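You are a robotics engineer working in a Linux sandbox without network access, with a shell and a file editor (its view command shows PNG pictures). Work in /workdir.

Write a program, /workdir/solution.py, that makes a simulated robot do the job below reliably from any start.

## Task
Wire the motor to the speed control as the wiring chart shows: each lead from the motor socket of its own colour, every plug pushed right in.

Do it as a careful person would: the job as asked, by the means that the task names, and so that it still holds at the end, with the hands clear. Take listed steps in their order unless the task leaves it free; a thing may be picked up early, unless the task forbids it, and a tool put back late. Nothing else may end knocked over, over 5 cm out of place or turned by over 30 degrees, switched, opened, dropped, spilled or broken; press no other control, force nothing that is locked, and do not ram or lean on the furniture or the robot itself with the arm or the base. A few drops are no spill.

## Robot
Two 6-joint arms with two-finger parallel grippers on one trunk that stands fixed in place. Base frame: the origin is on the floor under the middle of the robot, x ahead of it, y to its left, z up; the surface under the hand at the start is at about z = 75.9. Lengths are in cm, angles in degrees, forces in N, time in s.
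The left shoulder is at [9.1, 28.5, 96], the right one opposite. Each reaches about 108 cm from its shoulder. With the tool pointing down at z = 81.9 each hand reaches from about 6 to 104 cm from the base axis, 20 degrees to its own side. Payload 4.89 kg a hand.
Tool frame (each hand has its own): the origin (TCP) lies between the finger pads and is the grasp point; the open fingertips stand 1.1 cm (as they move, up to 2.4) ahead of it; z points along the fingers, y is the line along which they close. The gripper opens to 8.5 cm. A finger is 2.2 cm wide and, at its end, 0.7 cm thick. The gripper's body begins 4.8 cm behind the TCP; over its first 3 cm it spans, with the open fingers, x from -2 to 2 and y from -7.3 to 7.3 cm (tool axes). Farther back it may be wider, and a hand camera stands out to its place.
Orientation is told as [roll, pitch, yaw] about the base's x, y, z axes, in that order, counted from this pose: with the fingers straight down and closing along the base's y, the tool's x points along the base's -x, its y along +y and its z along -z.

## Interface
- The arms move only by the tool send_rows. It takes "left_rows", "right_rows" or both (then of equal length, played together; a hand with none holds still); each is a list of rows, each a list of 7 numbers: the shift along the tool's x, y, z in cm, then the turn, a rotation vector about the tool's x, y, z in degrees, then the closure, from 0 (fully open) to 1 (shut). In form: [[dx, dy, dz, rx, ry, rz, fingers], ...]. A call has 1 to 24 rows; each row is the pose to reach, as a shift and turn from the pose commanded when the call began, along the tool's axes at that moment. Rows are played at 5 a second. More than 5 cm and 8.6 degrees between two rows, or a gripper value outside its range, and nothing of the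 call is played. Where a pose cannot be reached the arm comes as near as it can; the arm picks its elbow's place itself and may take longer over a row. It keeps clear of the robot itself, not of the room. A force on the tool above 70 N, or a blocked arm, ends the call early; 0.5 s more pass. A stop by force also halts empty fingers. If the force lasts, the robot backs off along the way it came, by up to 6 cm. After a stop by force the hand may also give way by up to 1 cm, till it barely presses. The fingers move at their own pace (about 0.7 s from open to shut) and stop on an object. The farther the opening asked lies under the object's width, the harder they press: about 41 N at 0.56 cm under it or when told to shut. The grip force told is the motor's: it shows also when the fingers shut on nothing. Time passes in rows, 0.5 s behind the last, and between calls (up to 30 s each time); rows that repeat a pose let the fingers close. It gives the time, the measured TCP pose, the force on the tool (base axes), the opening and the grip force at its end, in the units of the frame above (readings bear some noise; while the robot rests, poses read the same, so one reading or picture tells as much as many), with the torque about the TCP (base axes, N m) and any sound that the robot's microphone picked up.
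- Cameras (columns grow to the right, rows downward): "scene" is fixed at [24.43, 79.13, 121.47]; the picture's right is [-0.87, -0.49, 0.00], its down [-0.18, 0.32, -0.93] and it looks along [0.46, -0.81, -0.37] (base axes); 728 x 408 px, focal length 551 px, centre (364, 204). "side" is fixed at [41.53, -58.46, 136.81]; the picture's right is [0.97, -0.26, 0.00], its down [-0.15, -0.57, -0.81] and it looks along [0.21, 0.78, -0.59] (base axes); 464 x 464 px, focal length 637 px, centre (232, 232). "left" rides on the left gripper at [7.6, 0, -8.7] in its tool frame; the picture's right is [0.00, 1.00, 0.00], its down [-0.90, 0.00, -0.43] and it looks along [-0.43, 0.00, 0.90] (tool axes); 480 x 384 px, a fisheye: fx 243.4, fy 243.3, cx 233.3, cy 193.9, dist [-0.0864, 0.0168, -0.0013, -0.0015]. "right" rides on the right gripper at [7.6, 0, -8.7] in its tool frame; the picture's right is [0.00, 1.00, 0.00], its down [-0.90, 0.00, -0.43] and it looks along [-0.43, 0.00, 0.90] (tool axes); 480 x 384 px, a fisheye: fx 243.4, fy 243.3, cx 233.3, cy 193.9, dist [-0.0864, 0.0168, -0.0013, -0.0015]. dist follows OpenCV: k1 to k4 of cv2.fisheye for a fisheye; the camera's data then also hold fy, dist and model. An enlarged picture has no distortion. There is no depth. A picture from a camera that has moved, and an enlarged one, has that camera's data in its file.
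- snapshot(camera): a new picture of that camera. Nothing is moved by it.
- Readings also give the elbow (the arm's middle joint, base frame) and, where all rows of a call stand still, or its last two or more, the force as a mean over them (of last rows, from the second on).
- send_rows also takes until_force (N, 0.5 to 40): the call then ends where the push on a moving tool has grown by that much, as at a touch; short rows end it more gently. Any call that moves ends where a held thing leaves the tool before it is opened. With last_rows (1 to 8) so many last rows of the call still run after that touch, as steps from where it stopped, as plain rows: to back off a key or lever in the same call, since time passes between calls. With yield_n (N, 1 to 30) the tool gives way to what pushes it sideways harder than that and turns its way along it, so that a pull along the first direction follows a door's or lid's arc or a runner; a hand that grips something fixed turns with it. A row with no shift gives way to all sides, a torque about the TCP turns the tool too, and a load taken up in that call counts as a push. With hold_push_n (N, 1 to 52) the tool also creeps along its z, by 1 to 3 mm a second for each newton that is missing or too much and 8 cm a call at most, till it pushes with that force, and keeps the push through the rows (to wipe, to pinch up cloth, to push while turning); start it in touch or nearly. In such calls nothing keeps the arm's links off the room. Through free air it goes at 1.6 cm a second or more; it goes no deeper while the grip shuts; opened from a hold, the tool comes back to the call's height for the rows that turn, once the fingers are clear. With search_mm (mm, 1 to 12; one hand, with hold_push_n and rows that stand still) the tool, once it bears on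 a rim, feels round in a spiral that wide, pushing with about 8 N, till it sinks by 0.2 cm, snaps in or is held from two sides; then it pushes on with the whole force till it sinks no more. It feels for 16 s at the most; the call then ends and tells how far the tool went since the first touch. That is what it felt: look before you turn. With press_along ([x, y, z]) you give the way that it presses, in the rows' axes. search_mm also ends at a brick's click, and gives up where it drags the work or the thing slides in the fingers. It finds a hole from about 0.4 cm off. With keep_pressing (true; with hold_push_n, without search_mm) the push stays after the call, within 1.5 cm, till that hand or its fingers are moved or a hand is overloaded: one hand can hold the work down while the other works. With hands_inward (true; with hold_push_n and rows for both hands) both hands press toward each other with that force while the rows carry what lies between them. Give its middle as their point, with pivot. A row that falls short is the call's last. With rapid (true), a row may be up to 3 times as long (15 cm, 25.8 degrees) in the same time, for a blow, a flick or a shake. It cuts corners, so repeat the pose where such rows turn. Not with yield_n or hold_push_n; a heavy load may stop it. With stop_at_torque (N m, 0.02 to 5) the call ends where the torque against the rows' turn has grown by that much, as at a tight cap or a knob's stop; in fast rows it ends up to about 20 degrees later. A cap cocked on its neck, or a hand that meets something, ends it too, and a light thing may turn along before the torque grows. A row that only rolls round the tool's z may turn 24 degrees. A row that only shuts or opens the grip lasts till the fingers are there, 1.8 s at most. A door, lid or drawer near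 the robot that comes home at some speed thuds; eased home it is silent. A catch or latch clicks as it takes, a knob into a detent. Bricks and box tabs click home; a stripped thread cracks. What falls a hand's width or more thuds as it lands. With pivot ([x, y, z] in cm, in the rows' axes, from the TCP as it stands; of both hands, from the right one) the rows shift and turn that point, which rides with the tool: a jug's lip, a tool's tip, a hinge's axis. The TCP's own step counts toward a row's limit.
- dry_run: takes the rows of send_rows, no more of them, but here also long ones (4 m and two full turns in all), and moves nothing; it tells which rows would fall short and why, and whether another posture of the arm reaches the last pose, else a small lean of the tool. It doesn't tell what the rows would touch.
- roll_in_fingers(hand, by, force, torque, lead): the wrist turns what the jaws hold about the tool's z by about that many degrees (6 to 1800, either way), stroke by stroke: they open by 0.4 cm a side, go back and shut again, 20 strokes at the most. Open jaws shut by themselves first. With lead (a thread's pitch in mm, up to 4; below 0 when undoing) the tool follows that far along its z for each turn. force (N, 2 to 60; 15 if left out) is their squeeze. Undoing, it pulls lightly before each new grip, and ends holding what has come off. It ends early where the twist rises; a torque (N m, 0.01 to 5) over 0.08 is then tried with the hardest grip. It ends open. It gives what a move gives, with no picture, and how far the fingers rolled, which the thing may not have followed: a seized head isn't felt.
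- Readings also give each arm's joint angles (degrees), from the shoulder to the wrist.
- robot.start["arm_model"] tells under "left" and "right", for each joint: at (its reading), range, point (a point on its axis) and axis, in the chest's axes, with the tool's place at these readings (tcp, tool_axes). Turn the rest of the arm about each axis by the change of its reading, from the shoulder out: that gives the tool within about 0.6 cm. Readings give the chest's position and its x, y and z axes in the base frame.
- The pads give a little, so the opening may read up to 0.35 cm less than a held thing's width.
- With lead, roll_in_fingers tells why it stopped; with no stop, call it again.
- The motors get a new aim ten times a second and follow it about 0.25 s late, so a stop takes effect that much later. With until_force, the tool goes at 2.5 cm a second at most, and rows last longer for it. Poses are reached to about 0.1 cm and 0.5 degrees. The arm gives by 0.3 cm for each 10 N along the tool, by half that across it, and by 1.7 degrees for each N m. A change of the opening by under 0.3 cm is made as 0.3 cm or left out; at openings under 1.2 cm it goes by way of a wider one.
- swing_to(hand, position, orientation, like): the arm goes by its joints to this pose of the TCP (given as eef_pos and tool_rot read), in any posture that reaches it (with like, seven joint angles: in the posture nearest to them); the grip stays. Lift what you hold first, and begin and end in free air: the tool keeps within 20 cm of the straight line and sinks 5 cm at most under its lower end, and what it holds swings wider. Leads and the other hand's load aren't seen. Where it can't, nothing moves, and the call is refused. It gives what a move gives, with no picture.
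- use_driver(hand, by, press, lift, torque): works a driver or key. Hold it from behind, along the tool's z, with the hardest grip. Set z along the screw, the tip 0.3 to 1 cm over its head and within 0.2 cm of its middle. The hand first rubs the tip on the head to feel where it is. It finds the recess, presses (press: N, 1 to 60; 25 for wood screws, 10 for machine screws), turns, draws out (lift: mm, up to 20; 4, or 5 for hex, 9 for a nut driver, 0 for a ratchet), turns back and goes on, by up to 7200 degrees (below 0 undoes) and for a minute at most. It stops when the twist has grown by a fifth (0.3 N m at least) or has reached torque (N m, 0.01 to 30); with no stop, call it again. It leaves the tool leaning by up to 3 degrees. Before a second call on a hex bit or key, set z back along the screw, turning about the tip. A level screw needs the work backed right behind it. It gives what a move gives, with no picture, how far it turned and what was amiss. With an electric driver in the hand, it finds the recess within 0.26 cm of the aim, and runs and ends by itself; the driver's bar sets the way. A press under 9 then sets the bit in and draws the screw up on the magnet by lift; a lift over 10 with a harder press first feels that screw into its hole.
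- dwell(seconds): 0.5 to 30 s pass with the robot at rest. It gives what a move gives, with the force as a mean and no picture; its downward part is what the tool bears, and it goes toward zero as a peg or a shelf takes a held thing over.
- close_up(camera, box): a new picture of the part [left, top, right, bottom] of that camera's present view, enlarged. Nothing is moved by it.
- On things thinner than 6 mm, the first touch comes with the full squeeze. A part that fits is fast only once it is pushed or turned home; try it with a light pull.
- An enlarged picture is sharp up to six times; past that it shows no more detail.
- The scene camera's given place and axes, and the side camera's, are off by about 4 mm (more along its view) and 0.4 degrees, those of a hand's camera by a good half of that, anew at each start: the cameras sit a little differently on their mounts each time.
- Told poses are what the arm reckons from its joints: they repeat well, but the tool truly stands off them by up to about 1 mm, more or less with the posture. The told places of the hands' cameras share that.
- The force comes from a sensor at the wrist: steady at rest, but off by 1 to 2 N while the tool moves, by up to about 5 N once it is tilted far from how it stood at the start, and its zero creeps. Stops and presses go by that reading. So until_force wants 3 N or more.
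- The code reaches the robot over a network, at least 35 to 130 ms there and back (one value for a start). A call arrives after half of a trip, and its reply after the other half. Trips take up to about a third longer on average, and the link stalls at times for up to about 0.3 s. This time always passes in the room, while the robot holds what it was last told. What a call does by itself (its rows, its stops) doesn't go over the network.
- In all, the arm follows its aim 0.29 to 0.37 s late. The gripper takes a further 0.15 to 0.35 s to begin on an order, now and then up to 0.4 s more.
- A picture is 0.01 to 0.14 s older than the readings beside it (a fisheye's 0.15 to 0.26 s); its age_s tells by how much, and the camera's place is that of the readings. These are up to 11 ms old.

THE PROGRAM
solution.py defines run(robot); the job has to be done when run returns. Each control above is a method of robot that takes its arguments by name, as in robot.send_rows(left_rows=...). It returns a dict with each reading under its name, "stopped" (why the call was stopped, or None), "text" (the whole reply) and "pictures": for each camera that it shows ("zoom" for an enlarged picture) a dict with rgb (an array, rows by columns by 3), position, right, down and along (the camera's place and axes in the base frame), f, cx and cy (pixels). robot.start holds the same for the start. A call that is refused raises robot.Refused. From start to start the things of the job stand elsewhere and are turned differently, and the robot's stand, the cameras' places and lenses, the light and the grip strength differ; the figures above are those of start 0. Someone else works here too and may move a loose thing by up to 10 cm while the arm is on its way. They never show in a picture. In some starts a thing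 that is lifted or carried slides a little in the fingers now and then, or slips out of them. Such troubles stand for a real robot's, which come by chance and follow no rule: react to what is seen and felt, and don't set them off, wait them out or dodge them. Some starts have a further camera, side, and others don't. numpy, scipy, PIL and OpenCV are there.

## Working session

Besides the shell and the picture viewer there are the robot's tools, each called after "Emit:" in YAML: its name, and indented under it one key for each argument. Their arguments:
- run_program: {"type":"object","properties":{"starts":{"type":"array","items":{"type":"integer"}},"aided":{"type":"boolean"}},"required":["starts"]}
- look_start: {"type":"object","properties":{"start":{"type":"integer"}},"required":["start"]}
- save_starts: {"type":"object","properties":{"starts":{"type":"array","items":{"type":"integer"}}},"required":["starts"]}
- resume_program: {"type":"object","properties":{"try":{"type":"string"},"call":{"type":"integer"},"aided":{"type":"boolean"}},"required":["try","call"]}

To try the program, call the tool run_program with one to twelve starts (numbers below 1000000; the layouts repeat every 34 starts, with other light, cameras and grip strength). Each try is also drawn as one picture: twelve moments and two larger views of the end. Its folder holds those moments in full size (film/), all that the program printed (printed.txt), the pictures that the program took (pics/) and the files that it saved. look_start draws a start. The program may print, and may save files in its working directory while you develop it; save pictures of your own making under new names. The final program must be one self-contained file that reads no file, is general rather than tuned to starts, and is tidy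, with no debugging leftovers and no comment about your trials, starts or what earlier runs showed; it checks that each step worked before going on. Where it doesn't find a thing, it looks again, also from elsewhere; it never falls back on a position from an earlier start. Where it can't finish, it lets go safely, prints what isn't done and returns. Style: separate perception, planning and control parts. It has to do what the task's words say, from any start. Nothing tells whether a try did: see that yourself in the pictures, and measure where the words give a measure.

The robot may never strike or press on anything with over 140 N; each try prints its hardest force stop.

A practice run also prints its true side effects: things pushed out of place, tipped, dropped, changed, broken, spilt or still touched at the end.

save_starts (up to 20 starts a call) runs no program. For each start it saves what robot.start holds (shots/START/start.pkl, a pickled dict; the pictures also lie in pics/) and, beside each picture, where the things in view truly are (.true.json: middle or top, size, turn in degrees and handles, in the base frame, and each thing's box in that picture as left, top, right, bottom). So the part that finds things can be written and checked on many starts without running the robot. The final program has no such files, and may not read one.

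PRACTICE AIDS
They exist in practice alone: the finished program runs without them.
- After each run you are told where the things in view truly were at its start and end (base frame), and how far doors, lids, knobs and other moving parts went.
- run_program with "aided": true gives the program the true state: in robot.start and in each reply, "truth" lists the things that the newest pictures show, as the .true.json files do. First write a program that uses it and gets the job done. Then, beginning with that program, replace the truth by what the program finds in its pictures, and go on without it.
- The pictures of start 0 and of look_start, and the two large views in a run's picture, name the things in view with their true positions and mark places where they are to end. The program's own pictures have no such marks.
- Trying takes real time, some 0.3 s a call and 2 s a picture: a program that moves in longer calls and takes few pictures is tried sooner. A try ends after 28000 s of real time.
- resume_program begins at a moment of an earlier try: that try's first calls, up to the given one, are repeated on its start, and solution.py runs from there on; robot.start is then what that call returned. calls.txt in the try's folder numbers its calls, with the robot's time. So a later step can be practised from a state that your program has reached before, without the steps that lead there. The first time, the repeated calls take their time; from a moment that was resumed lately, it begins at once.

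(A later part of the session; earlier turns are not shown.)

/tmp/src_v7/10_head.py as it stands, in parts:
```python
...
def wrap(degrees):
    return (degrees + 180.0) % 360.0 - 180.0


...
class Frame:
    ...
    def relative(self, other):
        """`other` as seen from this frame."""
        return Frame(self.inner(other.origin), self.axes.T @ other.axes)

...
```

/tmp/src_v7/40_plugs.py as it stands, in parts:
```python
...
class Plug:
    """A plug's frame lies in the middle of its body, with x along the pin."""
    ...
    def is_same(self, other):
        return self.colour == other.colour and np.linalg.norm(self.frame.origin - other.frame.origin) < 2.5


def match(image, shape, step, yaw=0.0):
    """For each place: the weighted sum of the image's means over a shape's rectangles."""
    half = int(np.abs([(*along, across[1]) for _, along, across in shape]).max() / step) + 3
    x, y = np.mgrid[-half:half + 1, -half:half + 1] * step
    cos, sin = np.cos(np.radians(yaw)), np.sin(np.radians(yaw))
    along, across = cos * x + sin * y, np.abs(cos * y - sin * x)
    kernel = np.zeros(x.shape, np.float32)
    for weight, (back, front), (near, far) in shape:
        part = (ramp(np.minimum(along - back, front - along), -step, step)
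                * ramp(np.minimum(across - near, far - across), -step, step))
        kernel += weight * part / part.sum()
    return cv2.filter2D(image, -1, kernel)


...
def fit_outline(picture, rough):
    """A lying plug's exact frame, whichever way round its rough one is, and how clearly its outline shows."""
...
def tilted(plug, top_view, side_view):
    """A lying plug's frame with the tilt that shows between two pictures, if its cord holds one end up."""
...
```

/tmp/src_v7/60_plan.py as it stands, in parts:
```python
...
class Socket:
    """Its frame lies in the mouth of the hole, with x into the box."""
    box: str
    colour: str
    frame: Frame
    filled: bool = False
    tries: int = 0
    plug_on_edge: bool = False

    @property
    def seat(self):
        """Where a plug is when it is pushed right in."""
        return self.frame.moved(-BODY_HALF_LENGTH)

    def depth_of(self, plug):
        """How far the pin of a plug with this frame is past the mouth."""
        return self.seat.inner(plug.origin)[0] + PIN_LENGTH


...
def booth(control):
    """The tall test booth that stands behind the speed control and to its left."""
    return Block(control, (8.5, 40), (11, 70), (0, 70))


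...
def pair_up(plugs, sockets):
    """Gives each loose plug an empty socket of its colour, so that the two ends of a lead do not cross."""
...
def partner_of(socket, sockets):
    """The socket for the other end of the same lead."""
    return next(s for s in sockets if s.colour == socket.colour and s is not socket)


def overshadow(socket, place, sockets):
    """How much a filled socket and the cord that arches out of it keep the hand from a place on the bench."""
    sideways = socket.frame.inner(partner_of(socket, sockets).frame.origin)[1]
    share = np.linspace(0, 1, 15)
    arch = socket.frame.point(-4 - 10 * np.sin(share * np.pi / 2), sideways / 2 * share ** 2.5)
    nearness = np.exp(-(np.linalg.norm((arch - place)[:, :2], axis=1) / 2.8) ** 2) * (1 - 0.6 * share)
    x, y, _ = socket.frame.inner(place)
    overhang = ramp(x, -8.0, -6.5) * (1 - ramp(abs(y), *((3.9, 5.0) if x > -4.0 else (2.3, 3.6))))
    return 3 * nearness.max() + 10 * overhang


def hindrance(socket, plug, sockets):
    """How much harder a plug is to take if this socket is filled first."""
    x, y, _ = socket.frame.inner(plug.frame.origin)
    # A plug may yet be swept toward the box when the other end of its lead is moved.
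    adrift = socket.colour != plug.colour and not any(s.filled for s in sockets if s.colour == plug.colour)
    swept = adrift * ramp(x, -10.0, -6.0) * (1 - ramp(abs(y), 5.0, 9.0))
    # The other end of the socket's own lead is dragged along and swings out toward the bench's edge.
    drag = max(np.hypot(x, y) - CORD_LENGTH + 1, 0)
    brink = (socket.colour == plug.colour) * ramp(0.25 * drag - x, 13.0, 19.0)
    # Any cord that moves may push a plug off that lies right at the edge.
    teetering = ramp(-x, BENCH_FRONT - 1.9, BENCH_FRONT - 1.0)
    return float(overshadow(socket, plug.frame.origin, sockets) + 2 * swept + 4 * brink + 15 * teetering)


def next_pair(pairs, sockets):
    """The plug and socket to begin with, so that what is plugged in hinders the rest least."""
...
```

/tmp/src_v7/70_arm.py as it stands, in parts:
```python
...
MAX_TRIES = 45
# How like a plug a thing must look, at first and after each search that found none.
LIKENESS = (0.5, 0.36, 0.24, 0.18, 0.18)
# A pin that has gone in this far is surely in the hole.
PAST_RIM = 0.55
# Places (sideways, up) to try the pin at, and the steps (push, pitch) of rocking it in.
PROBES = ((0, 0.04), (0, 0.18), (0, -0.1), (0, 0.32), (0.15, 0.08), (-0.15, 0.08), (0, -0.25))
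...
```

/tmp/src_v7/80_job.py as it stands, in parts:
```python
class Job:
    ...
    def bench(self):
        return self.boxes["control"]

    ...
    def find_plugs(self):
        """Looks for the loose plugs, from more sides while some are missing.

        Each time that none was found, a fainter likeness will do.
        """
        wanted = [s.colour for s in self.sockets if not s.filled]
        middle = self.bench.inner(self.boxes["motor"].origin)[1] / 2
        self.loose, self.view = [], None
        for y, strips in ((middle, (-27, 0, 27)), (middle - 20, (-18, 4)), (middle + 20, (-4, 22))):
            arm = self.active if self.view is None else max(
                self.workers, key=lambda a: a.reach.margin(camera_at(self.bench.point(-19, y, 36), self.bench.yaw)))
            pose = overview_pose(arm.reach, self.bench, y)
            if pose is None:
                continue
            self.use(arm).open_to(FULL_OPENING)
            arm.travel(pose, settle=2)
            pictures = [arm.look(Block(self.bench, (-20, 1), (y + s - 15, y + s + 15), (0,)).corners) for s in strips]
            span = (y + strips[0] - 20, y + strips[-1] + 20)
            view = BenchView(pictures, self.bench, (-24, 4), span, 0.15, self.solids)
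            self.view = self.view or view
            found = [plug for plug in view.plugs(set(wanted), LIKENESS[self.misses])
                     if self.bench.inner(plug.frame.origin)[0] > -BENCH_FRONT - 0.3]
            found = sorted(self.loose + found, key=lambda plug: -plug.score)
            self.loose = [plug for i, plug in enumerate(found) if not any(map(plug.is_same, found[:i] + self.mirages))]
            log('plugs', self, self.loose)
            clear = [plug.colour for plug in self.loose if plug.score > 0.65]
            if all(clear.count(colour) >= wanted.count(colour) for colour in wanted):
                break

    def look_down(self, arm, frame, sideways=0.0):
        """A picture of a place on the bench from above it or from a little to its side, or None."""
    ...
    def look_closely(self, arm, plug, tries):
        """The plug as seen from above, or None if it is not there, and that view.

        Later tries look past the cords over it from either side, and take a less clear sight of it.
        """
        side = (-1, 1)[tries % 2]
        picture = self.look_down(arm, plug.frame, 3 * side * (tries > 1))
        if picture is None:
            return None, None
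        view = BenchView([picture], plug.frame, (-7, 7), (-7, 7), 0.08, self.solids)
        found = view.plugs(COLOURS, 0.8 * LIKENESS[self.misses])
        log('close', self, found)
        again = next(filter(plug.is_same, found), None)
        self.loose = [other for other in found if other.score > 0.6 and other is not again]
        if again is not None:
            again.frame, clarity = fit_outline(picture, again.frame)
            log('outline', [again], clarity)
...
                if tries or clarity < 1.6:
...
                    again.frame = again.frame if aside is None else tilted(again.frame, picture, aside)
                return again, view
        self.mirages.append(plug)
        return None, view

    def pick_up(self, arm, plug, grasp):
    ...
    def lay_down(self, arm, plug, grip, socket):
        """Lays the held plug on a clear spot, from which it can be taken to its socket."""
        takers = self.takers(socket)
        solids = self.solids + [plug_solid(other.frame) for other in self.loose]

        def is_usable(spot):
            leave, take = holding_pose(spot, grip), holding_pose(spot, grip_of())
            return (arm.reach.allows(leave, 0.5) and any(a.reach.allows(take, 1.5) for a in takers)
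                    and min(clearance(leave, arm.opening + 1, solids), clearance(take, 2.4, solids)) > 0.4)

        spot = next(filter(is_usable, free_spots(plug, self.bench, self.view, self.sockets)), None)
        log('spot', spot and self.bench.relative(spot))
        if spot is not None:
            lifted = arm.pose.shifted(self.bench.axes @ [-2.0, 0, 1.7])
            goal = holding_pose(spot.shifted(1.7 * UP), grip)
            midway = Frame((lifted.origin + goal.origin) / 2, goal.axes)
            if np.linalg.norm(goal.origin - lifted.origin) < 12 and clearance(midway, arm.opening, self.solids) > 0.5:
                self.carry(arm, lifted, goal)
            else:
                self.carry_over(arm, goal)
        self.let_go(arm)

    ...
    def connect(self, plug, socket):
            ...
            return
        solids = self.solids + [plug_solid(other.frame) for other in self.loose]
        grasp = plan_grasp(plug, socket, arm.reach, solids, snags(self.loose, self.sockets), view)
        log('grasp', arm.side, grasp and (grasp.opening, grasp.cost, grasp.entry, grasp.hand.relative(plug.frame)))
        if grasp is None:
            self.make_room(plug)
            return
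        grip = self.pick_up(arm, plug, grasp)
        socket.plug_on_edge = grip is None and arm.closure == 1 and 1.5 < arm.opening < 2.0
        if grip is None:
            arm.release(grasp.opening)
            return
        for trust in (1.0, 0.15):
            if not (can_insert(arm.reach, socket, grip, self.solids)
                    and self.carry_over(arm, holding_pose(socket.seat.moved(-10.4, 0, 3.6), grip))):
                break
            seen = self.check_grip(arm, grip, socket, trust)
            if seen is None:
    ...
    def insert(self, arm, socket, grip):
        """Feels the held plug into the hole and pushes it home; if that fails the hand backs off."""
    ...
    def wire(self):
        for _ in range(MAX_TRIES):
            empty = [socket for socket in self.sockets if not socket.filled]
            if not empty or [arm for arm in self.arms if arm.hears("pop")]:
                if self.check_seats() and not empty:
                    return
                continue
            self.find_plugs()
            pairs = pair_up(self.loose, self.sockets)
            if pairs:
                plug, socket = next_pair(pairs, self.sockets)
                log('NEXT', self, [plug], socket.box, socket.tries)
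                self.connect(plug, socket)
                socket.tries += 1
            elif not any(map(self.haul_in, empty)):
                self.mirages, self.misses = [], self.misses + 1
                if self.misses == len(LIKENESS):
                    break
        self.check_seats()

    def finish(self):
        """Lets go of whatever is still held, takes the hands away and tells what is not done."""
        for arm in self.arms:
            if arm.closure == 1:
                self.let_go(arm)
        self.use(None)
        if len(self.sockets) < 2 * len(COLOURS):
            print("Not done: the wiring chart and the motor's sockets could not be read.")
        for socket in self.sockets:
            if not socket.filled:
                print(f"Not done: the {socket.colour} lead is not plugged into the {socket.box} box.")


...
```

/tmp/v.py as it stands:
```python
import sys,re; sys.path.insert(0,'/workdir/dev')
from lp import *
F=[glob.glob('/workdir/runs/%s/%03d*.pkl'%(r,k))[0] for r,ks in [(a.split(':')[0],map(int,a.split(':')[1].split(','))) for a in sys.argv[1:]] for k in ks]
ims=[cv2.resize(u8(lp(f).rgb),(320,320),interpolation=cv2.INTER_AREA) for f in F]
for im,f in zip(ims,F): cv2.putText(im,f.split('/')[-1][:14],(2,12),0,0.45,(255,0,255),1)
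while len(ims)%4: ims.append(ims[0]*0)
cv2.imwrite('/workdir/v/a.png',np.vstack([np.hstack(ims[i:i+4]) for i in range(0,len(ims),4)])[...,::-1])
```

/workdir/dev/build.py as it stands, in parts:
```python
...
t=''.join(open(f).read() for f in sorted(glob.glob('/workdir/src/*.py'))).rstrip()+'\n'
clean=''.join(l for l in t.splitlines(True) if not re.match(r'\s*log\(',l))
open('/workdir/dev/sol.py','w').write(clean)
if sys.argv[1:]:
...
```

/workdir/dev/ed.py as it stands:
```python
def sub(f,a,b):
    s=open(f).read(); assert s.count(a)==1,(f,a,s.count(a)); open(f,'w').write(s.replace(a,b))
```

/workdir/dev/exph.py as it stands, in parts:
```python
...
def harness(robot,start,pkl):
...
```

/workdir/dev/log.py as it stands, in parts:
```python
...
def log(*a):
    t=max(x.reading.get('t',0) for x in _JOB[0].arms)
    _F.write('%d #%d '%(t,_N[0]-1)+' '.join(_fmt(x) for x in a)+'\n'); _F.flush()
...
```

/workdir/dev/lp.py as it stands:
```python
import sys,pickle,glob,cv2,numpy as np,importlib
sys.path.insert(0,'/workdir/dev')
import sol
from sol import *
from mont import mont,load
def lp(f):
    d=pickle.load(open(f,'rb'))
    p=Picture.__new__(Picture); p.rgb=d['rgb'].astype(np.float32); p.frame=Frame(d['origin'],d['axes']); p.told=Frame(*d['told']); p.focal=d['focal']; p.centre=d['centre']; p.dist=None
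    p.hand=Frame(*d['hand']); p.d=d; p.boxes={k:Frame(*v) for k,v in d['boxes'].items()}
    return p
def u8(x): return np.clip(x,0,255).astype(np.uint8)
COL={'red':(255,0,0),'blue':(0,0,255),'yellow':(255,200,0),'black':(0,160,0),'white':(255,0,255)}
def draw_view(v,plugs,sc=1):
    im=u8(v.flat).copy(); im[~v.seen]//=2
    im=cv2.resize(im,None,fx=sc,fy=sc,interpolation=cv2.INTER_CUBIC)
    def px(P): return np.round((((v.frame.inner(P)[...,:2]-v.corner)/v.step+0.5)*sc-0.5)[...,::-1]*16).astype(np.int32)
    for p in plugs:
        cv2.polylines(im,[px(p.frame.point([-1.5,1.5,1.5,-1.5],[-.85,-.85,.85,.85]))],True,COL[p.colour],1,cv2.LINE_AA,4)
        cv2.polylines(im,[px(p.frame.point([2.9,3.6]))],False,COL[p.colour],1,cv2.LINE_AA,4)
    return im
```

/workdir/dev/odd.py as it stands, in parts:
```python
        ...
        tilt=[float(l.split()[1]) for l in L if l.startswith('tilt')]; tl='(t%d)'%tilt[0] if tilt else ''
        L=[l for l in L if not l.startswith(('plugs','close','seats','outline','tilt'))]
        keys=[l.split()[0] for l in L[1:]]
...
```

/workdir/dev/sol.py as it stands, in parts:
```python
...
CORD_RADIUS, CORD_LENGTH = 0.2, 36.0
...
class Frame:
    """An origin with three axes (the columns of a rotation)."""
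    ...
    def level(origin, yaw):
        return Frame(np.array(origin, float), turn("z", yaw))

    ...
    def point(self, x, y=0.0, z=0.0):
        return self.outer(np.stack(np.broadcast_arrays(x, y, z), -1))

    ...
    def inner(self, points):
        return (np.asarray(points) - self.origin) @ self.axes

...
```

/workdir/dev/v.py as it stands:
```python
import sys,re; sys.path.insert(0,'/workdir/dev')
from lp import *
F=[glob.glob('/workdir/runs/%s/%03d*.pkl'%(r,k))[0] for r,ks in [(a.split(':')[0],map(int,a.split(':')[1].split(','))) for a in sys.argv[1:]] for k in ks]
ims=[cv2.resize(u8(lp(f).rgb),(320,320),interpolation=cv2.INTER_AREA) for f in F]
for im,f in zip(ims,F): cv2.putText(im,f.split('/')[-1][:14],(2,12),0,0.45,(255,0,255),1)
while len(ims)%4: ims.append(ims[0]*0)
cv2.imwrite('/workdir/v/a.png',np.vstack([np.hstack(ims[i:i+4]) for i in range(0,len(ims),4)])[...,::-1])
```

View /workdir/v/a.png

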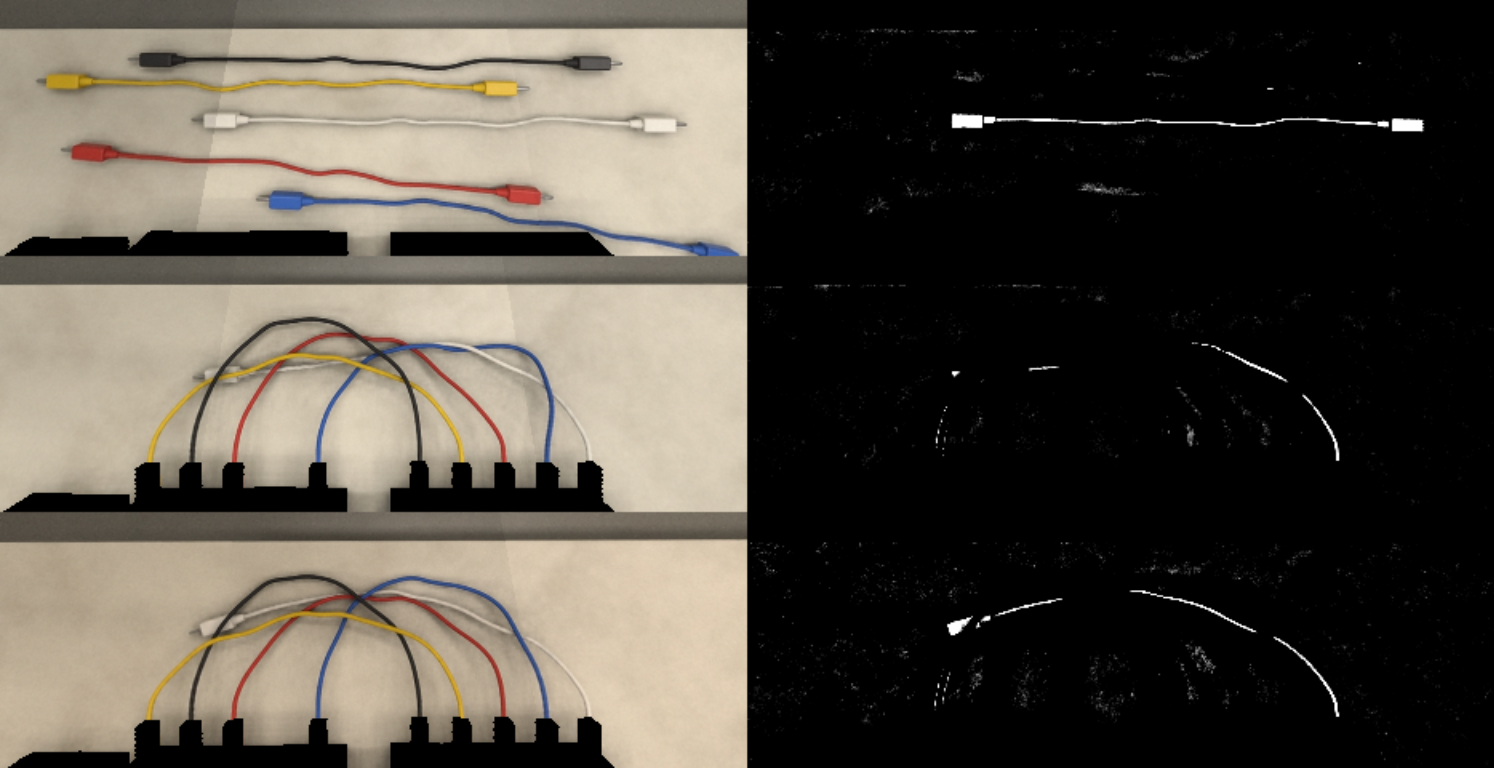

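```bash
cd /workdir; cp dev/sol.py /tmp/sol_old.py; cat > /tmp/e.py <<'E'
import sys; sys.path.insert(0,'/workdir/dev')
from ed import sub
Q,P,L,J,A='src/20_picture.py','src/40_plugs.py','src/60_plan.py','src/80_job.py','src/70_arm.py'
sub(L,'''    sideways = socket.frame.inner(partner_of(socket, sockets).frame.origin)[1]
    share = np.linspace(0, 1, 15)
    arch = socket.frame.point(-4 - 10 * np.sin(share * np.pi / 2), sideways / 2 * share ** 2.5)
    nearness = np.exp(-(np.linalg.norm((arch - place)[:, :2], axis=1) / 2.8) ** 2) * (1 - 0.6 * share)
''','''    # Between its two sockets a cord forms half an ellipse that sinks to the bench in the middle.
    half_span = socket.frame.inner(partner_of(socket, sockets).frame.origin)[1] / 2
    depth = np.sqrt(max(2 * ((CORD_LENGTH - 1) / np.pi) ** 2 - half_span ** 2, 1.0))
    angle = np.linspace(0, np.pi / 2, 15)
    arch = socket.frame.point(-4 - depth * np.sin(angle), half_span * (1 - np.cos(angle)))
    nearness = np.exp(-(np.linalg.norm((arch - place)[:, :2], axis=1) / 2.8) ** 2) * (1 - 0.35 * angle)
''')
sub(L,'''    """Its frame lies in the mouth of the hole, with x into the box."""
''','''    """Its frame lies in the mouth of the hole, with x into the box; the last fields tell of its loose plug."""
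''')
sub(L,'''    plug_on_edge: bool = False
''','''    plug_on_edge: bool = False
    last_seen: Frame = None
''')
sub(L,'''    return float(overshadow(socket, plug.frame.origin, sockets) + 2 * swept + 4 * brink + 15 * teetering)
''','''    # A white plug is hard to see in a cord's shadow.
    shade = overshadow(socket, plug.frame.origin, sockets) * (1.4 if plug.colour == "white" else 1.0)
    return float(shade + 2 * swept + 4 * brink + 15 * teetering)
''')
E
python3 /tmp/e.py; python3 dev/build.py dev/log.py; cat > /tmp/ord.py <<'E'
import sys,re,glob; sys.path.insert(0,'/workdir/dev'); sys.path.insert(0,'/tmp')
import sol,sol_old,numpy as np
full={c[:3]:c for c in sol.COLOURS}
seen={}
for d in sorted(glob.glob('runs/023*')+glob.glob('runs/033*')):
    l=next(l for l in open(d+'/log.txt') if ' plugs ' in l)
    seen[int(d.split('start')[1])%34]=[p for p in re.findall(r'(\w{3}) (-?[\d.]+) (-?[\d.]+) (-?\d+) ([\d.]+)',l.split('plugs')[1])]
for lay,P in sorted(seen.items()):
    out=[]
    for m in (sol_old,sol):
        S=[m.Socket('control',c,m.Frame.level([0,3.6*(k-2),4],0)) for k,c in enumerate('black yellow red blue white'.split())]+[m.Socket('motor',c,m.Frame.level([0,-23+3.6*(k-2),4],0)) for k,c in enumerate('yellow black red white blue'.split())]
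        L=[m.Plug(full[c],m.Frame.level([float(x),float(y),0.65],float(a)),float(s)) for c,x,y,a,s in P]
        L=[p for p,_ in m.pair_up(L,S)]; o='';tot=0
        while L:
            p,s=m.next_pair(m.pair_up(L,S),S)
            h=sum(sol.overshadow(t,p.frame.origin,S) for t in S if t.filled and t.colour!=p.colour); tot+=h
            s.filled=True; L=[q for q in L if q is not p]; c='K' if p.colour=='black' else p.colour[0].upper(); o+=(c if s.box=='control' else c.lower())+('*' if h>1.5 else '')
        out.append('%-13s %.1f'%(o,tot))
    print(lay,*out,sep='\t')
E
python3 /tmp/ord.py
```

```text
0	RBbrKWwkYy    0.3	RBbrKWwkYy    0.3
1	brRkKBwWYy    0.0	brRkKBwWYy    0.0
2	bBRWwrKkYy    0.9	bBRWwrKkYy    0.9
3	rRbKBwkWYy    0.2	rRbKBwkWYy    0.2
4	RrYbBwykKW    2.0	RrYbBwykKW    2.0
5	bRBrkKWwYy    1.0	bRBrkKWwYy    1.0
6	bRBrkKwWYy    0.5	bRBrkKwWYy    0.5
7	bBRwrKkWYy    1.0	bBRwrKkWYy    1.0
8	RBbWwrKkYy    0.8	RBbWwrKkYy    0.8
9	RbrKBkWwYy    1.6	RbrKBWwkYy    0.3
10	RbrKkBw*WyY   3.7	RbrKBwWkyY    1.5
11	KkbrRBYywW    1.3	KkbrRBwWYy    1.4
12	RBbwWrkKyY*   1.8	RBbwWrkKyY*   1.8
13	KRBbrkwWYy    0.0	KRBbrkwWYy    0.0
14	brKRBWwkYy    0.1	brKRBWwkYy    0.1
15	brKkRBwWYy    0.2	brKkRBwWYy    0.2
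16	bKkRBrwWYy    0.2	bKkrRBwWYy    0.2
17	brRkKBY*yw*W  5.3	YbryRKBwkW    0.8
18	bRryYBWw*Kk   2.5	bRBrWwyY*Kk   3.2
19	RbrKBkwWYy    0.1	RbrKBkwWYy    0.1
20	RbBkrKWw*Yy   2.7	RbBWwkrKYy    0.6
21	RBbrkKyYwW    1.8	RBbrkKyYwW    1.8
22	RbrKkBWw*yY   3.4	RbrKBWwkyY    1.5
23	bKRrBWwkyY    0.3	bKRrBWwkyY    0.3
```

```bash
cd /workdir; cat > /tmp/e.py <<'E'
import sys; sys.path.insert(0,'/workdir/dev')
from ed import sub
Q,P,L,J,A='src/20_picture.py','src/40_plugs.py','src/60_plan.py','src/80_job.py','src/70_arm.py'
sub(J,'''        Each time that none was found, a fainter likeness will do.
''','''        Each time that none was found, a fainter likeness will do. A plug that cords hide now is
        sought where it was last seen.
''')
sub(J,'''            clear = [plug.colour for plug in self.loose if plug.score > 0.65]
            if all(clear.count(colour) >= wanted.count(colour) for colour in wanted):
                break
''','''            clear = [plug.colour for plug in self.loose if plug.score > CLEAR_SIGHT]
            if all(clear.count(colour) >= wanted.count(colour) for colour in wanted):
                break
        hidden = [Plug(s.colour, s.last_seen, HIDDEN) for s in self.sockets if s.last_seen and not s.filled]
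        self.loose = distinct(self.loose + hidden, self.mirages)
        log('hidden', self, [plug for plug in self.loose if plug.score == HIDDEN])
''')
sub(J,'''            found = sorted(self.loose + found, key=lambda plug: -plug.score)
            self.loose = [plug for i, plug in enumerate(found) if not any(map(plug.is_same, found[:i] + self.mirages))]
''','''            self.loose = distinct(self.loose + found, self.mirages)
''')
sub(P,'''def match(image, shape''','''def distinct(plugs, mirages):
    """Each of the plugs once, the clearest first, without those that proved not to be there."""
    plugs = sorted(plugs, key=lambda plug: -plug.score)
    return [plug for i, plug in enumerate(plugs) if not any(map(plug.is_same, plugs[:i] + mirages))]


def match(image, shape''')
sub(J,'''        again = next(filter(plug.is_same, found), None)
        self.loose = [other for other in found if other.score > 0.6 and other is not again]
        if again is not None:
            again.frame, clarity = fit_outline(picture, again.frame)
            log('outline', [again], clarity)
            if again.score + clarity > max(1.65 - 0.15 * (tries + self.misses), 1.2):
                if tries or clarity < 1.6:
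                    aside = self.look_down(arm, again.frame, -7 * side)
                    again.frame = again.frame if aside is None else tilted(again.frame, picture, aside)
                return again, view
        self.mirages.append(plug)
        return None, view
''','''        self.loose = [other for other in found if other.score > 0.6 and not plug.is_same(other)]
        guesses = [*filter(plug.is_same, found), Plug(plug.colour, plug.frame, min(plug.score, 0.3))]
        guess, frame, clarity = max(((guess, *fit_outline(picture, guess.frame)) for guess in guesses),
                                    key=lambda fit: fit[0].score + fit[2])
        log('outline', [Plug(plug.colour, frame, guess.score)], clarity)
        if guess.score + clarity < max(1.65 - 0.15 * (tries + self.misses), 1.2):
            self.mirages.append(plug)
            return None, view
        if tries or clarity < 1.6:
            aside = self.look_down(arm, frame, -7 * side)
            frame = frame if aside is None else tilted(frame, picture, aside)
        return Plug(plug.colour, frame, guess.score), view
''')
sub(J,'''        socket.plug_on_edge = grip is None and arm.closure == 1 and 1.5 < arm.opening < 2.0
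''','''        if arm.closure == 1:
            socket.last_seen, socket.plug_on_edge = None, 1.5 < arm.opening < 2.0
''')
sub(J,'''        log('spot', spot and self.bench.relative(spot))
''','''        log('spot', spot and self.bench.relative(spot))
        socket.last_seen = spot
''')
sub(J,'''            if pairs:
                plug, socket = next_pair''','''            for plug, socket in pairs:
                if plug.score > CLEAR_SIGHT:
                    socket.last_seen = plug.frame
            if pairs:
                plug, socket = next_pair''')
sub(A,'''LIKENESS = (0.5, 0.36, 0.24, 0.18, 0.18)
''','''LIKENESS = (0.5, 0.36, 0.24, 0.18, 0.18)
# The score of a plug that is surely one, and the score given to one that is only remembered.
CLEAR_SIGHT, HIDDEN = 0.65, 0.49
''')
sub('dev/odd.py',"('plugs','close',","('plugs','hidden','close',")
E
python3 /tmp/e.py; python3 dev/build.py dev/log.py; cat > /tmp/w.py <<'E'
import sys; sys.path.insert(0,'/workdir/dev')
from lp import *
for run,ks,g in (('033_start120',(82,84,85,86,87,117),(-10.8,-25.5,-90)),('033_start117',(99,100,101,102,103,104,105),(-11.6,-25.6,-85))):
  for k in ks:
    f=glob.glob('/workdir/runs/%s/%03d*.pkl'%(run,k))
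    if not f: continue
    p=lp(f[0]); b=p.boxes['control']
    fr,c=fit_outline(p,Frame.level(b.point(g[0],g[1],0.65),b.yaw+g[2])); print(f[0][14:],b.inner(fr.origin).round(1),round(wrap(fr.yaw-b.yaw)),round(c,2))
E
python3 /tmp/w.py; grep -A22 "#98 NEXT" runs/033_start117/log.txt | cut -c1-150
```

```text
033_start120/082_find_plugs.pkl [-10.5 -24.5   0.7] -83 0.94
033_start120/084_find_plugs.pkl [-10.6 -25.6   0.7] 85 0.1
033_start120/085_find_plugs.pkl [-11.1 -25.2   0.7] -78 0.91
033_start120/086_find_plugs.pkl [-10.4 -25.9   0.7] -98 0.51
033_start120/087_find_plugs.pkl [-10.4 -26.1   0.7] -98 0.09
033_start120/117_check_seats.pkl [-10.8 -25.2   0.7] -85 1.17
033_start117/099_look_down.pkl [-11.6 -25.5   0.7] -73 1.52
033_start117/100_look_down.pkl [-11.6 -25.5   0.7] -73 1.04
033_start117/101_find_plugs.pkl [-11.6 -25.7   0.7] -73 1.17
033_start117/102_find_plugs.pkl [-11.6 -25.7   0.7] -73 1.22
033_start117/103_find_plugs.pkl [-11.  -26.6   0.7] 95 0.64
033_start117/104_find_plugs.pkl [-11.8 -25.7   0.7] 89 0.14
033_start117/105_find_plugs.pkl [-11.5 -25.5   0.7] -73 1.33
501 #98 NEXT  [whi -11.4 -25.5 -77 0.35] motor 0
506 #99 close  [whi -11.4 -25.9 -76 0.35; yel -3.7 -30.7 -157 0.30; bla -15.1 -20.6 -68 0.27; bla -13.8 -23.5 -57 0.27; bla -5.1 -26.3 1 0.26; yel -11
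506 #99 outline [whi -11.6 -25.5 -73 0.35] 1.53
508 #100 tilt 0.94 1.03 -0.28
508 #100 grasp left [2.40 1.60 2.00 <[0.25 0.00 -2.22]|[0.00 0.00 0.00]>]
515 #100 down [-2.09 -0.12 -1.18] True
520 #103 plugs  [whi -11.7 -25.6 -70 0.36]
528 #105 plugs  [whi -11.4 -25.5 -76 0.38]
534 #107 plugs  [whi -11.4 -25.5 -76 0.38]
534 #107 NEXT  [whi -11.4 -25.5 -76 0.38] motor 1
539 #108 close  [bla -19.7 -20.8 -76 0.37; whi -11.4 -25.9 -75 0.35; yel -3.6 -30.6 -156 0.29; bla -13.8 -23.3 -56 0.28; yel -10.3 -26.1 133 0.26; bla
539 #108 outline [whi -11.6 -25.5 -73 0.35] 1.53
542 #109 tilt -2.01 1.26 0.29
542 #109 grasp left [2.40 1.63 3.50 <[0.25 -0.00 -2.22]|[0.00 0.00 0.00]>]
550 #109 down [-0.08 0.02 -0.14] False
552 #109 grip 1.32 23.30
559 #109 carry True 1.32 None
559 #110 held [-0.16 -0.03 0.03 -0.37] 0.86 False
566 #110 carry True 1.27 None
566 #111 hole -0.01 1.27
570 #111 probe 0 0.04 [0.38 0.00 0.03] False
570 #111   ! heard: snap
572 #111 push 1.31 True
```

```bash
cd /workdir; cat > /tmp/e.py <<'E'
import sys; sys.path.insert(0,'/workdir/dev')
from ed import sub
Q,P,L,J,A='src/20_picture.py','src/40_plugs.py','src/60_plan.py','src/80_job.py','src/70_arm.py'
sub(A,'''# The score of a plug that is surely one, and the score given to one that is only remembered.
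CLEAR_SIGHT, HIDDEN = 0.65, 0.49
''','''# From this likeness on a thing is taken for a plug without doubt, and is remembered.
CLEAR_SIGHT = 0.65
''')
sub(J,"s.last_seen, HIDDEN)","s.last_seen, CLEAR_SIGHT)")
sub(J,"plug.score == HIDDEN","plug.score == CLEAR_SIGHT")
sub(J,'''                if plug.score > CLEAR_SIGHT:
''','''                if plug.score >= CLEAR_SIGHT:
''')
sub(J,"min(plug.score, 0.3))]","0.3 * (plug.score >= CLEAR_SIGHT))]")
E
python3 /tmp/e.py; cat > /tmp/e1.py <<'E'
def run(robot):
    import glob
    J,arm=harness(robot,18,glob.glob(f'/workdir/runs/033_start120/083_*.pkl')[0])
    for a in J.arms: a.reach.obstacles=[booth(J.bench)]
    for s in J.sockets:
        if not s.filled: s.last_seen=Frame.level(J.bench.point(-10.8,-25.5,0.65),J.bench.yaw-90)
    global MAX_TRIES; MAX_TRIES=14
    J.wire(); J.finish()
E
python3 dev/build.py dev/log.py dev/exph.py /tmp/e1.py; grep -E " 46[2-4]\.[0-9]" runs/033_start120/calls.txt
```

```text
229 463.4 s send_rows
230 463.5 s close_up
231 463.5 s close_up
232 463.6 s close_up
```

Emit:
resume_program:
  try: "033_start120"
  call: 232

```text
start 120: the program ran to its end; ended at 966 s after 276 calls; force stops 0; side effects: none; picture: runs/034_start120/film.png
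truly, at the start (base frame, cm): yellow patch lead middle [63.3, -10.1, 76.2]; yellow plug middle [63.6, 10.4, 76.5], turned 68.0 degrees; yellow plug middle [62.9, -30.6, 76.5], turned -86.0 degrees; white patch lead middle [66.8, 4.5, 76.2]; white plug middle [67.0, 25.0, 76.5], turned 74.0 degrees; white plug middle [66.5, -16.0, 76.5], turned -95.0 degrees; black patch lead middle [61.2, -1.5, 76.2]; black plug middle [61.3, 19.0, 76.5], turned 79.0 degrees; black plug middle [60.9, -22.0, 76.5], turned -88.0 degrees; blue patch lead middle [75.9, 10.4, 76.2]; blue plug middle [79.1, 30.7, 76.5], turned 117.0 degrees; blue plug middle [74.1, -10.0, 76.5], turned -118.0 degrees; red patch lead middle [71.5, -7.9, 76.2]; red plug middle [73.6, 12.5, 76.5], turned 90.0 degrees; red plug middle [69.6, -28.3, 76.5], turned -101.0 degrees
truly, at the end (base frame, cm): yellow patch lead middle [67.7, -7.7, 78.2]; yellow plug middle [76.2, 5.9, 79.9], turned 126.0 degrees; yellow plug middle [76.2, -20.7, 79.9], turned -176.0 degrees; white patch lead middle [67.5, 3.3, 77.0]; white plug middle [76.2, 16.7, 79.9], turned -125.0 degrees; white plug middle [72.6, -15.0, 76.5], turned -151.0 degrees; black patch lead middle [66.6, -7.6, 78.2]; black plug middle [76.2, 2.3, 79.9], turned -151.0 degrees; black plug middle [76.1, -17.1, 79.9], turned 140.0 degrees; blue patch lead middle [67.0, 3.6, 77.7]; blue plug middle [76.2, 13.1, 79.9], turned -102.0 degrees; blue plug middle [76.2, -6.3, 79.9], turned 94.0 degrees; red patch lead middle [68.5, -4.0, 77.5]; red plug middle [76.2, 9.5, 79.9], turned -97.0 degrees; red plug middle [76.1, -13.5, 79.9], turned -107.0 degrees
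truly, parts that move: meter switch turns from 0 (shut) to 90 (open) degrees: 0 at the start, 0 to 0 on the way, 0 at the end; red mains switch turns from 0 (shut) to 90 (open) degrees: 0 at the start, 0 to 0 on the way, 0 at the end
Not done: the white lead is not plugged into the motor box.
```

```bash
cd /workdir; cut -c1-170 runs/034_start120/log.txt | grep -v "plugs \|carry"
```

```text
475 #6 hidden  [whi -10.8 -25.5 -90 0.65]
475 #6 NEXT  [whi -10.8 -25.5 -90 0.65] motor 0
480 #7 close  []
480 #7 outline [whi -10.9 -25.3 -86 0.30] 1.09
500 #14 hidden  []
500 #14 haul white None
517 #21 hidden  [whi -10.8 -25.5 -90 0.65]
517 #21 NEXT  [whi -10.8 -25.5 -90 0.65] motor 1
522 #22 close  []
522 #22 outline [whi -10.9 -25.3 -86 0.30] 1.07
525 #23 tilt -12.07 1.08 0.28
525 #23 grasp left [3.80 7.00 0.00 <[0.00 0.00 -2.52]|[0.00 0.00 -90.00]>]
533 #23 down [0.03 0.04 -0.41] True
535 #23 grip 0.27 28.80
548 #28 hidden  []
548 #28 NEXT  [whi -4.8 -24.2 -52 0.70] motor 2
551 #29 close  [whi -5.5 -23.7 -52 0.65; bla -13.6 -23.7 -42 0.56; whi -4.1 -25.4 -50 0.30; yel -10.1 -27.0 128 0.29]
551 #29 outline [whi -5.6 -23.7 -52 0.65] 1.48
554 #30 tilt -5.86 1.26 -0.40
554 #30 grasp right [2.40 9.12 0 <[0.70 -0.00 -2.58]|[0.00 24.00 0.00]>]
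561 #30 down [-0.03 0.02 0.04] False
563 #30 grip 1.32 28.50
563 #30 spot <[-11.00 -31.24 0.65]|[0.00 0.00 -52.50]>
584 #37 hidden  [whi -11.0 -31.2 -52 0.65]
584 #37 NEXT  [whi -11.0 -31.2 -52 0.65] motor 3
590 #38 close  [whi -9.8 -24.0 -58 0.55; whi -9.1 -26.2 -71 0.31]
590 #38 outline [whi -11.5 -31.4 -52 0.30] 0.09
610 #45 hidden  []
610 #45 NEXT  [whi -9.5 -24.4 -78 0.45] motor 4
614 #46 close  [whi -9.6 -24.6 -55 0.55; whi -8.7 -26.7 -68 0.30; whi -17.6 -19.7 -78 0.29]
614 #46 outline [whi -9.5 -24.9 -67 0.55] 1.38
619 #47 tilt -12.43 1.26 -0.40
619 #47 grasp left [3.80 8.44 0.00 <[-0.00 0.00 -2.52]|[7.00 0.00 90.00]>]
624 #47 down [-0.09 -0.01 -0.32] True
626 #47 grip 0.27 28.80
650 #54 hidden  []
650 #54 NEXT  [whi -8.9 -25.4 -70 0.44] motor 5
655 #55 close  [whi -9.3 -25.0 -76 0.56; whi -8.6 -27.1 -71 0.30]
655 #55 outline [whi -9.1 -25.4 -71 0.56] 1.41
658 #56 tilt 2.65 1.20 0.41
658 #56 grasp left [1.90 3.73 0 <[0.25 0.00 -2.22]|[-7.00 0.00 0.00]>]
664 #56 down [-0.03 -0.03 -1.07] True
684 #63 hidden  []
684 #63 NEXT  [whi -8.4 -25.5 -67 0.52] motor 6
689 #64 close  [whi -8.6 -24.9 -75 0.51]
689 #64 outline [whi -8.6 -24.9 -69 0.51] 1.32
692 #65 tilt -4.59 1.31 -0.42
692 #65 grasp left [1.90 3.96 0 <[-0.10 -0.00 -2.22]|[-7.00 0.00 0.00]>]
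699 #65 down [-0.01 -0.09 -1.17] True
719 #72 hidden  []
719 #72 NEXT  [whi -8.4 -25.4 -66 0.52] motor 7
726 #73 close  [whi -8.6 -25.1 -65 0.62; whi -7.8 -27.2 -67 0.30]
726 #73 outline [whi -8.6 -25.2 -67 0.62] 1.44
729 #74 tilt 1.28 1.19 0.43
729 #74 grasp left [1.90 4.28 -2.50 <[0.70 0.00 -2.22]|[-7.00 0.00 0.00]>]
738 #74 down [0.10 -0.05 -0.21] False
744 #74 grip 0.33 8.30
764 #81 hidden  []
764 #81 NEXT  [whi -5.8 -25.5 -68 0.64] motor 8
769 #82 close  [whi -6.0 -25.0 -67 0.62]
769 #82 outline [whi -6.1 -25.0 -64 0.62] 1.46
772 #83 tilt -4.40 1.34 -0.42
772 #83 grasp left [2.40 6.90 0 <[-0.10 0.00 -2.39]|[-14.00 6.00 -0.00]>]
780 #83 down [-0.06 -0.17 -0.53] True
784 #83 grip 0.21 28.70
806 #90 hidden  []
806 #90 NEXT  [whi -4.9 -24.2 -57 0.64] motor 9
812 #91 close  [whi -5.2 -24.3 -58 0.62; whi -4.1 -26.3 -56 0.35]
812 #91 outline [whi -5.1 -24.5 -58 0.62] 1.54
819 #92 tilt -4.70 1.40 0.40
819 #92 grasp left [3.80 13.56 0.00 <[0.30 -0.00 -2.52]|[-20.93 1.79 -85.33]>]
824 #92 down [0.11 0.05 -2.74] True
843 #99 hidden  []
843 #99 NEXT  [whi -4.8 -24.4 -54 0.64] motor 10
847 #100 close  [whi -5.1 -24.5 -63 0.76; whi -12.1 -25.3 113 0.36; whi -4.0 -26.5 -63 0.29]
847 #100 outline [whi -5.1 -24.4 -59 0.76] 1.69
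855 #101 tilt -1.26 1.37 -0.38
855 #101 grasp left [1.90 11.91 0 <[-0.10 -0.00 -2.39]|[-20.00 0.00 0.00]>]
863 #101 down [-0.05 -0.13 -0.61] True
883 #108 hidden  []
883 #108 NEXT  [whi -4.8 -24.4 -54 0.64] motor 11
889 #109 close  [whi -5.2 -24.3 -56 0.60; whi -4.0 -26.2 -54 0.35; whi -13.0 -23.7 -34 0.31]
889 #109 outline [whi -5.1 -24.5 -58 0.60] 1.52
896 #110 tilt -4.86 1.44 0.40
896 #110 grasp left [1.90 10.97 0 <[-0.10 -0.00 -2.59]|[-20.00 12.00 0.00]>]
905 #110 down [0.00 0.00 -1.73] True
925 #117 hidden  []
925 #117 NEXT  [whi -4.8 -24.4 -54 0.57] motor 12
929 #118 close  [whi -5.1 -24.5 -64 0.72; whi -9.3 -20.4 -55 0.34; whi -10.5 -28.4 -54 0.31]
929 #118 outline [whi -5.1 -24.4 -59 0.72] 1.59
936 #119 tilt -5.36 1.39 -0.39
936 #119 grasp left [1.90 10.72 0 <[-0.10 0.00 -2.39]|[-20.00 0.00 0.00]>]
945 #119 down [-0.04 -0.11 -0.58] True
947 #119 grip 0.00 23.60
954 #120 seats control [[-0.04 1.34] [-0.06 1.16] [-0.14 1.23] [-0.12 1.18] [-0.03 1.09]]
962 #121 seats motor [[-0.09 1.06] [-0.14 1.24] [-0.12 1.21] [0.01 1.19]]
```

```bash
cd /workdir; rm -f v/a.png; python3 dev/v.py 034_start120:22,29,38,46,55,64,73,82,91,100,109,118; grep "#30 \|#23 " runs/034_start120/log.txt | cut -c1-200
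```

```text
525 #23 tilt -12.07 1.08 0.28
525 #23 grasp left [3.80 7.00 0.00 <[0.00 0.00 -2.52]|[0.00 0.00 -90.00]>]
533 #23 down [0.03 0.04 -0.41] True
535 #23 grip 0.27 28.80
554 #30 tilt -5.86 1.26 -0.40
554 #30 grasp right [2.40 9.12 0 <[0.70 -0.00 -2.58]|[0.00 24.00 0.00]>]
561 #30 down [-0.03 0.02 0.04] False
563 #30 grip 1.32 28.50
563 #30 spot <[-11.00 -31.24 0.65]|[0.00 0.00 -52.50]>
566 #30 carry False 1.32 stopped in row 15 (right hand): the force on the tool changed by as much as was asked; the commanded pose now 
```

View /workdir/v/a.png

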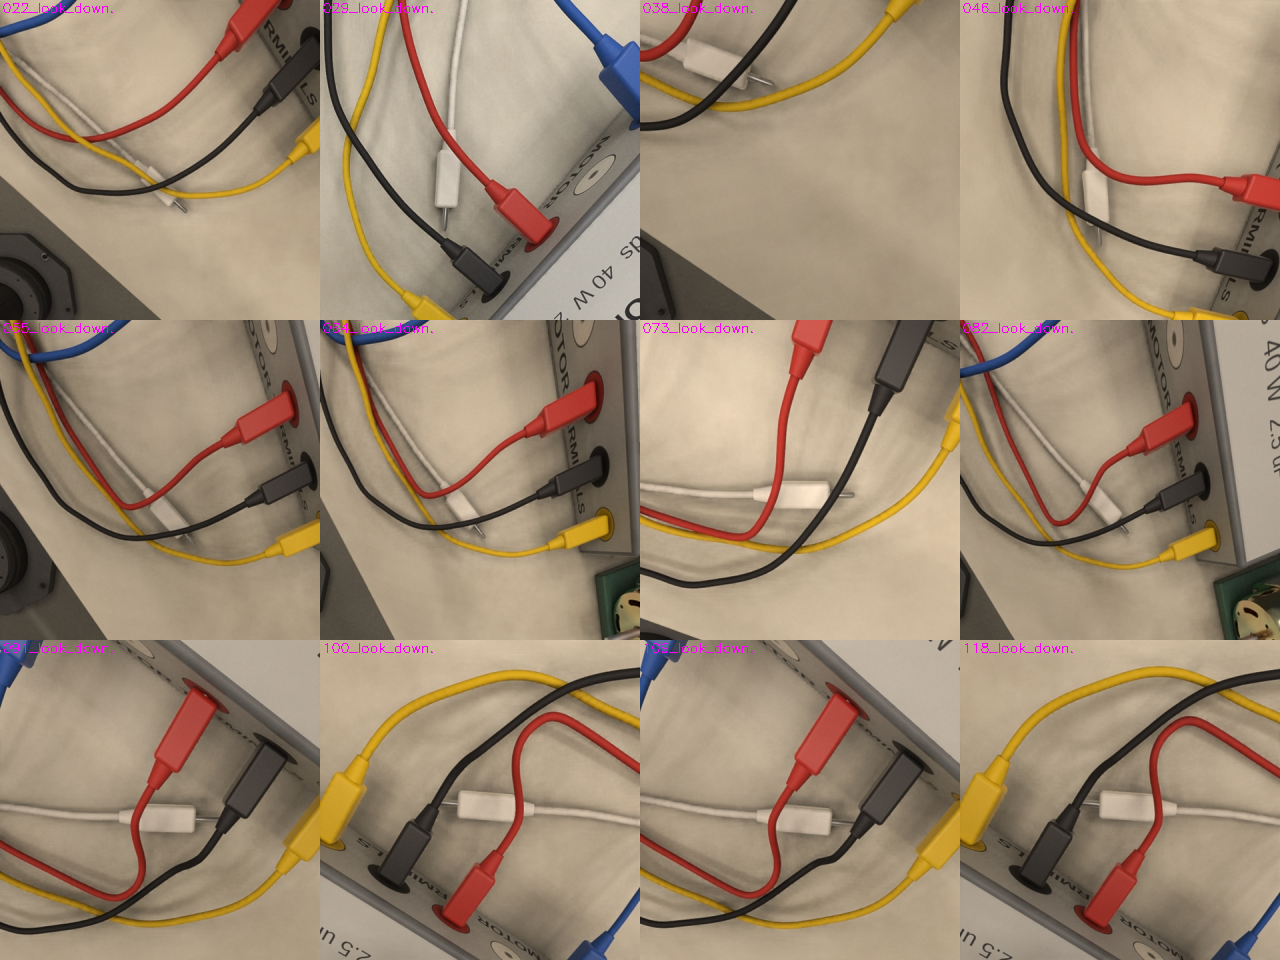

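```bash
cd /workdir; grep -l " room " runs/*/log.txt; grep -h " room " runs/*/log.txt | head; for d in runs/02[0349]* runs/033*; do awk -v d=$d '$3=="NEXT"{ if ($NF>m) {m=$NF; l=$0} } END{ if (m>=3) print d, l}' $d/log.txt; done
```

```text
runs/020_start39/log.txt
runs/023_start75/log.txt
runs/024_start85/log.txt
199 #36 room blue
196 #36 room blue
605 #95 room red
runs/020_start39 385 #68 NEXT  [red -6.3 -32.8 -76 0.93] motor 3
runs/020_start57 729 #115 NEXT  [bla -13.4 2.1 31 0.85] control 6
runs/024_start83 458 #70 NEXT  [whi -11.1 7.3 27 0.67] control 3
runs/024_start85 1749 #274 NEXT  [bla -7.8 -8.7 9 0.90] control 19
runs/024_start86 601 #98 NEXT  [blu -6.3 -14.7 -37 1.02] motor 3
runs/024_start88 1685 #255 NEXT  [bla -8.7 -14.2 151 0.74] motor 19
runs/029_start122 1424 #252 NEXT  [bla -11.6 9.9 -50 0.94] motor 18
runs/029_start73 850 #156 NEXT  [whi -8.3 -20.2 -20 0.90] motor 5
runs/029_start77 683 #109 NEXT  [whi -9.4 12.3 50 0.73] control 5
runs/033_start106 234 #42 NEXT  [red -12.0 9.6 73 0.95] control 3
```

```bash
cd /workdir; python3 dev/odd.py runs/020_start39 runs/023_start75 runs/020_start57 | cut -c1-420; grep "NEXT" runs/023_start75/log.txt | head -8;  grep "NEXT" runs/020_start39/log.txt | head -12
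```

```text
== 020_start39 17 tries 
#35    [red -2.4 5.0 80 0.76] control 0 | grasp left None | room blue | ! heard: pop | spot -6.5 3.6
#44    [red -6.2 8.0 90 0.95] control 2 | grasp left [2.4 0.82 0 <[0.25 0 -2.22]|[0 6.0 0]>] | down [-0.03 0.05 -0.06] | grip 1.27 39.5 | held [0.13 0.03 0.02 10.22] 1.11 | held [0.12 0.02 0.01 9.26] 1.04 | held [0.17 0.03 0.01 9.92] 1.16 | hole 0 1.19 | p-0.15:0.56 push 1.15 | rock 1.58 True [-10.3 -1.1 -2.4]
#60    [red -6.3 -32.6 -77 0.96] motor 1 | grasp right [2.4 0.06 0 ] | down [-0.01 -0.04 -0.8] True
#64    [red -6.4 -32.6 -77 0.99] motor 2 | grasp right [2.4 0.88 0 <[0.25 0 -2.22]|[0 6.0 0]>] | down [0 -0.04 -0.93] True
   S .h . S X S X .h X X . . . . . . .
== 023_start75 13 tries 
#35    [red -1.2 -17.3 -98 0.88] motor 0 | grasp right None | room blue | ! heard: pop | spot -6.0 -15.73
   . . . X S . .he .h . . . . .
== 020_start57 18 tries 
#31    [bla -6.9 3.4 70 0.81] control 0 | grasp left [2.4 2.46 -2.5 <[0.25 0 -2.22]|[7.0 0 0]>] | down [0.05 0 -0.43] | grip 1.36 25.1 | held [0.58 0.24 0.16 -12.66] 0.37 | held [-0.88 0.18 -0.02 2.8] 0.49 | held [1.4 0.21 0.11 -1.25] 0.67 | hole 0 0.56 | p0:-0.73 p0.1:-0.72 p0.05:-0.72 p0.07:-0.72 p0.15:-0.72 p0.14:-0.71 p-0.16:-0.66 held [-1.08 -0.02 -0.04 -1.26] 0.46 | held [-0.85 -0.01 -0.02 2.81] 0.59 | carry 1.
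#41    [bla -5.3 2.2 38 0.99] control 1 | grasp left [2.4 0.07 0 ] | down [-0.06 0.02 -1.92] True
#53    [bla -6.3 2.0 29 0.86] control 3 | grasp left [2.4 8.72 -2.5 <[0.25 0 -2.22]|[-7.0 0 0]>] | down [-0.03 -0.02 0.09] | grip 1.79 26.4
#61    [bla -6.5 2.0 29 0.96] control 4 | grasp left [3.8 8.51 0 <[0.55 0 -2.52]|[-7.0 0 -90]>] | down [-0.08 -0.08 -0.4] True | grip 0 20.5
#111    [bla -9.4 3.7 32 0.76] control 5 | grasp left [2.4 1.54 0 <[-0.1 0 -2.22]|[7.0 0 0]>] | down [-0.06 0.02 0.04] | grip 1.31 26.6 | carry 1.31 @11 FORCE| spot -8.0 3.54 | carry 1.31 @5 FORCE
   S . . . X X S X X S . .h . . . . X .
30 #9 NEXT  [blu -6.5 -25.6 -88 1.05] motor 0
69 #15 NEXT  [blu -11.4 15.3 95 0.90] control 0
129 #25 NEXT  [red -1.2 14.1 82 0.96] control 0
188 #35 NEXT  [red -1.2 -17.3 -98 0.88] motor 0
229 #40 NEXT  [red -1.3 -17.2 -96 1.01] motor 1
264 #44 NEXT  [red -10.5 -13.9 -126 0.97] motor 2
306 #50 NEXT  [blu -6.3 -18.0 6 0.87] motor 1
348 #58 NEXT  [whi -15.9 -17.2 -90 0.81] motor 0
29 #9 NEXT  [blu -0.9 -21.7 -91 0.88] motor 0
56 #13 NEXT  [blu -1.1 18.2 89 1.03] control 0
107 #21 NEXT  [blu -5.3 -26.6 -68 1.05] motor 1
153 #27 NEXT  [red -1.8 -30.7 -79 1.07] motor 0
195 #35 NEXT  [red -2.4 5.0 80 0.76] control 0
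230 #40 NEXT  [red -2.3 5.0 79 1.04] control 1
260 #44 NEXT  [red -6.2 8.0 90 0.95] control 2
307 #52 NEXT  [blu -6.5 4.9 9 1.10] control 1
348 #60 NEXT  [red -6.3 -32.6 -77 0.96] motor 1
368 #64 NEXT  [red -6.4 -32.6 -77 0.99] motor 2
385 #68 NEXT  [red -6.3 -32.8 -76 0.93] motor 3
425 #74 NEXT  [bla -8.7 -30.1 -88 0.98] motor 0
```

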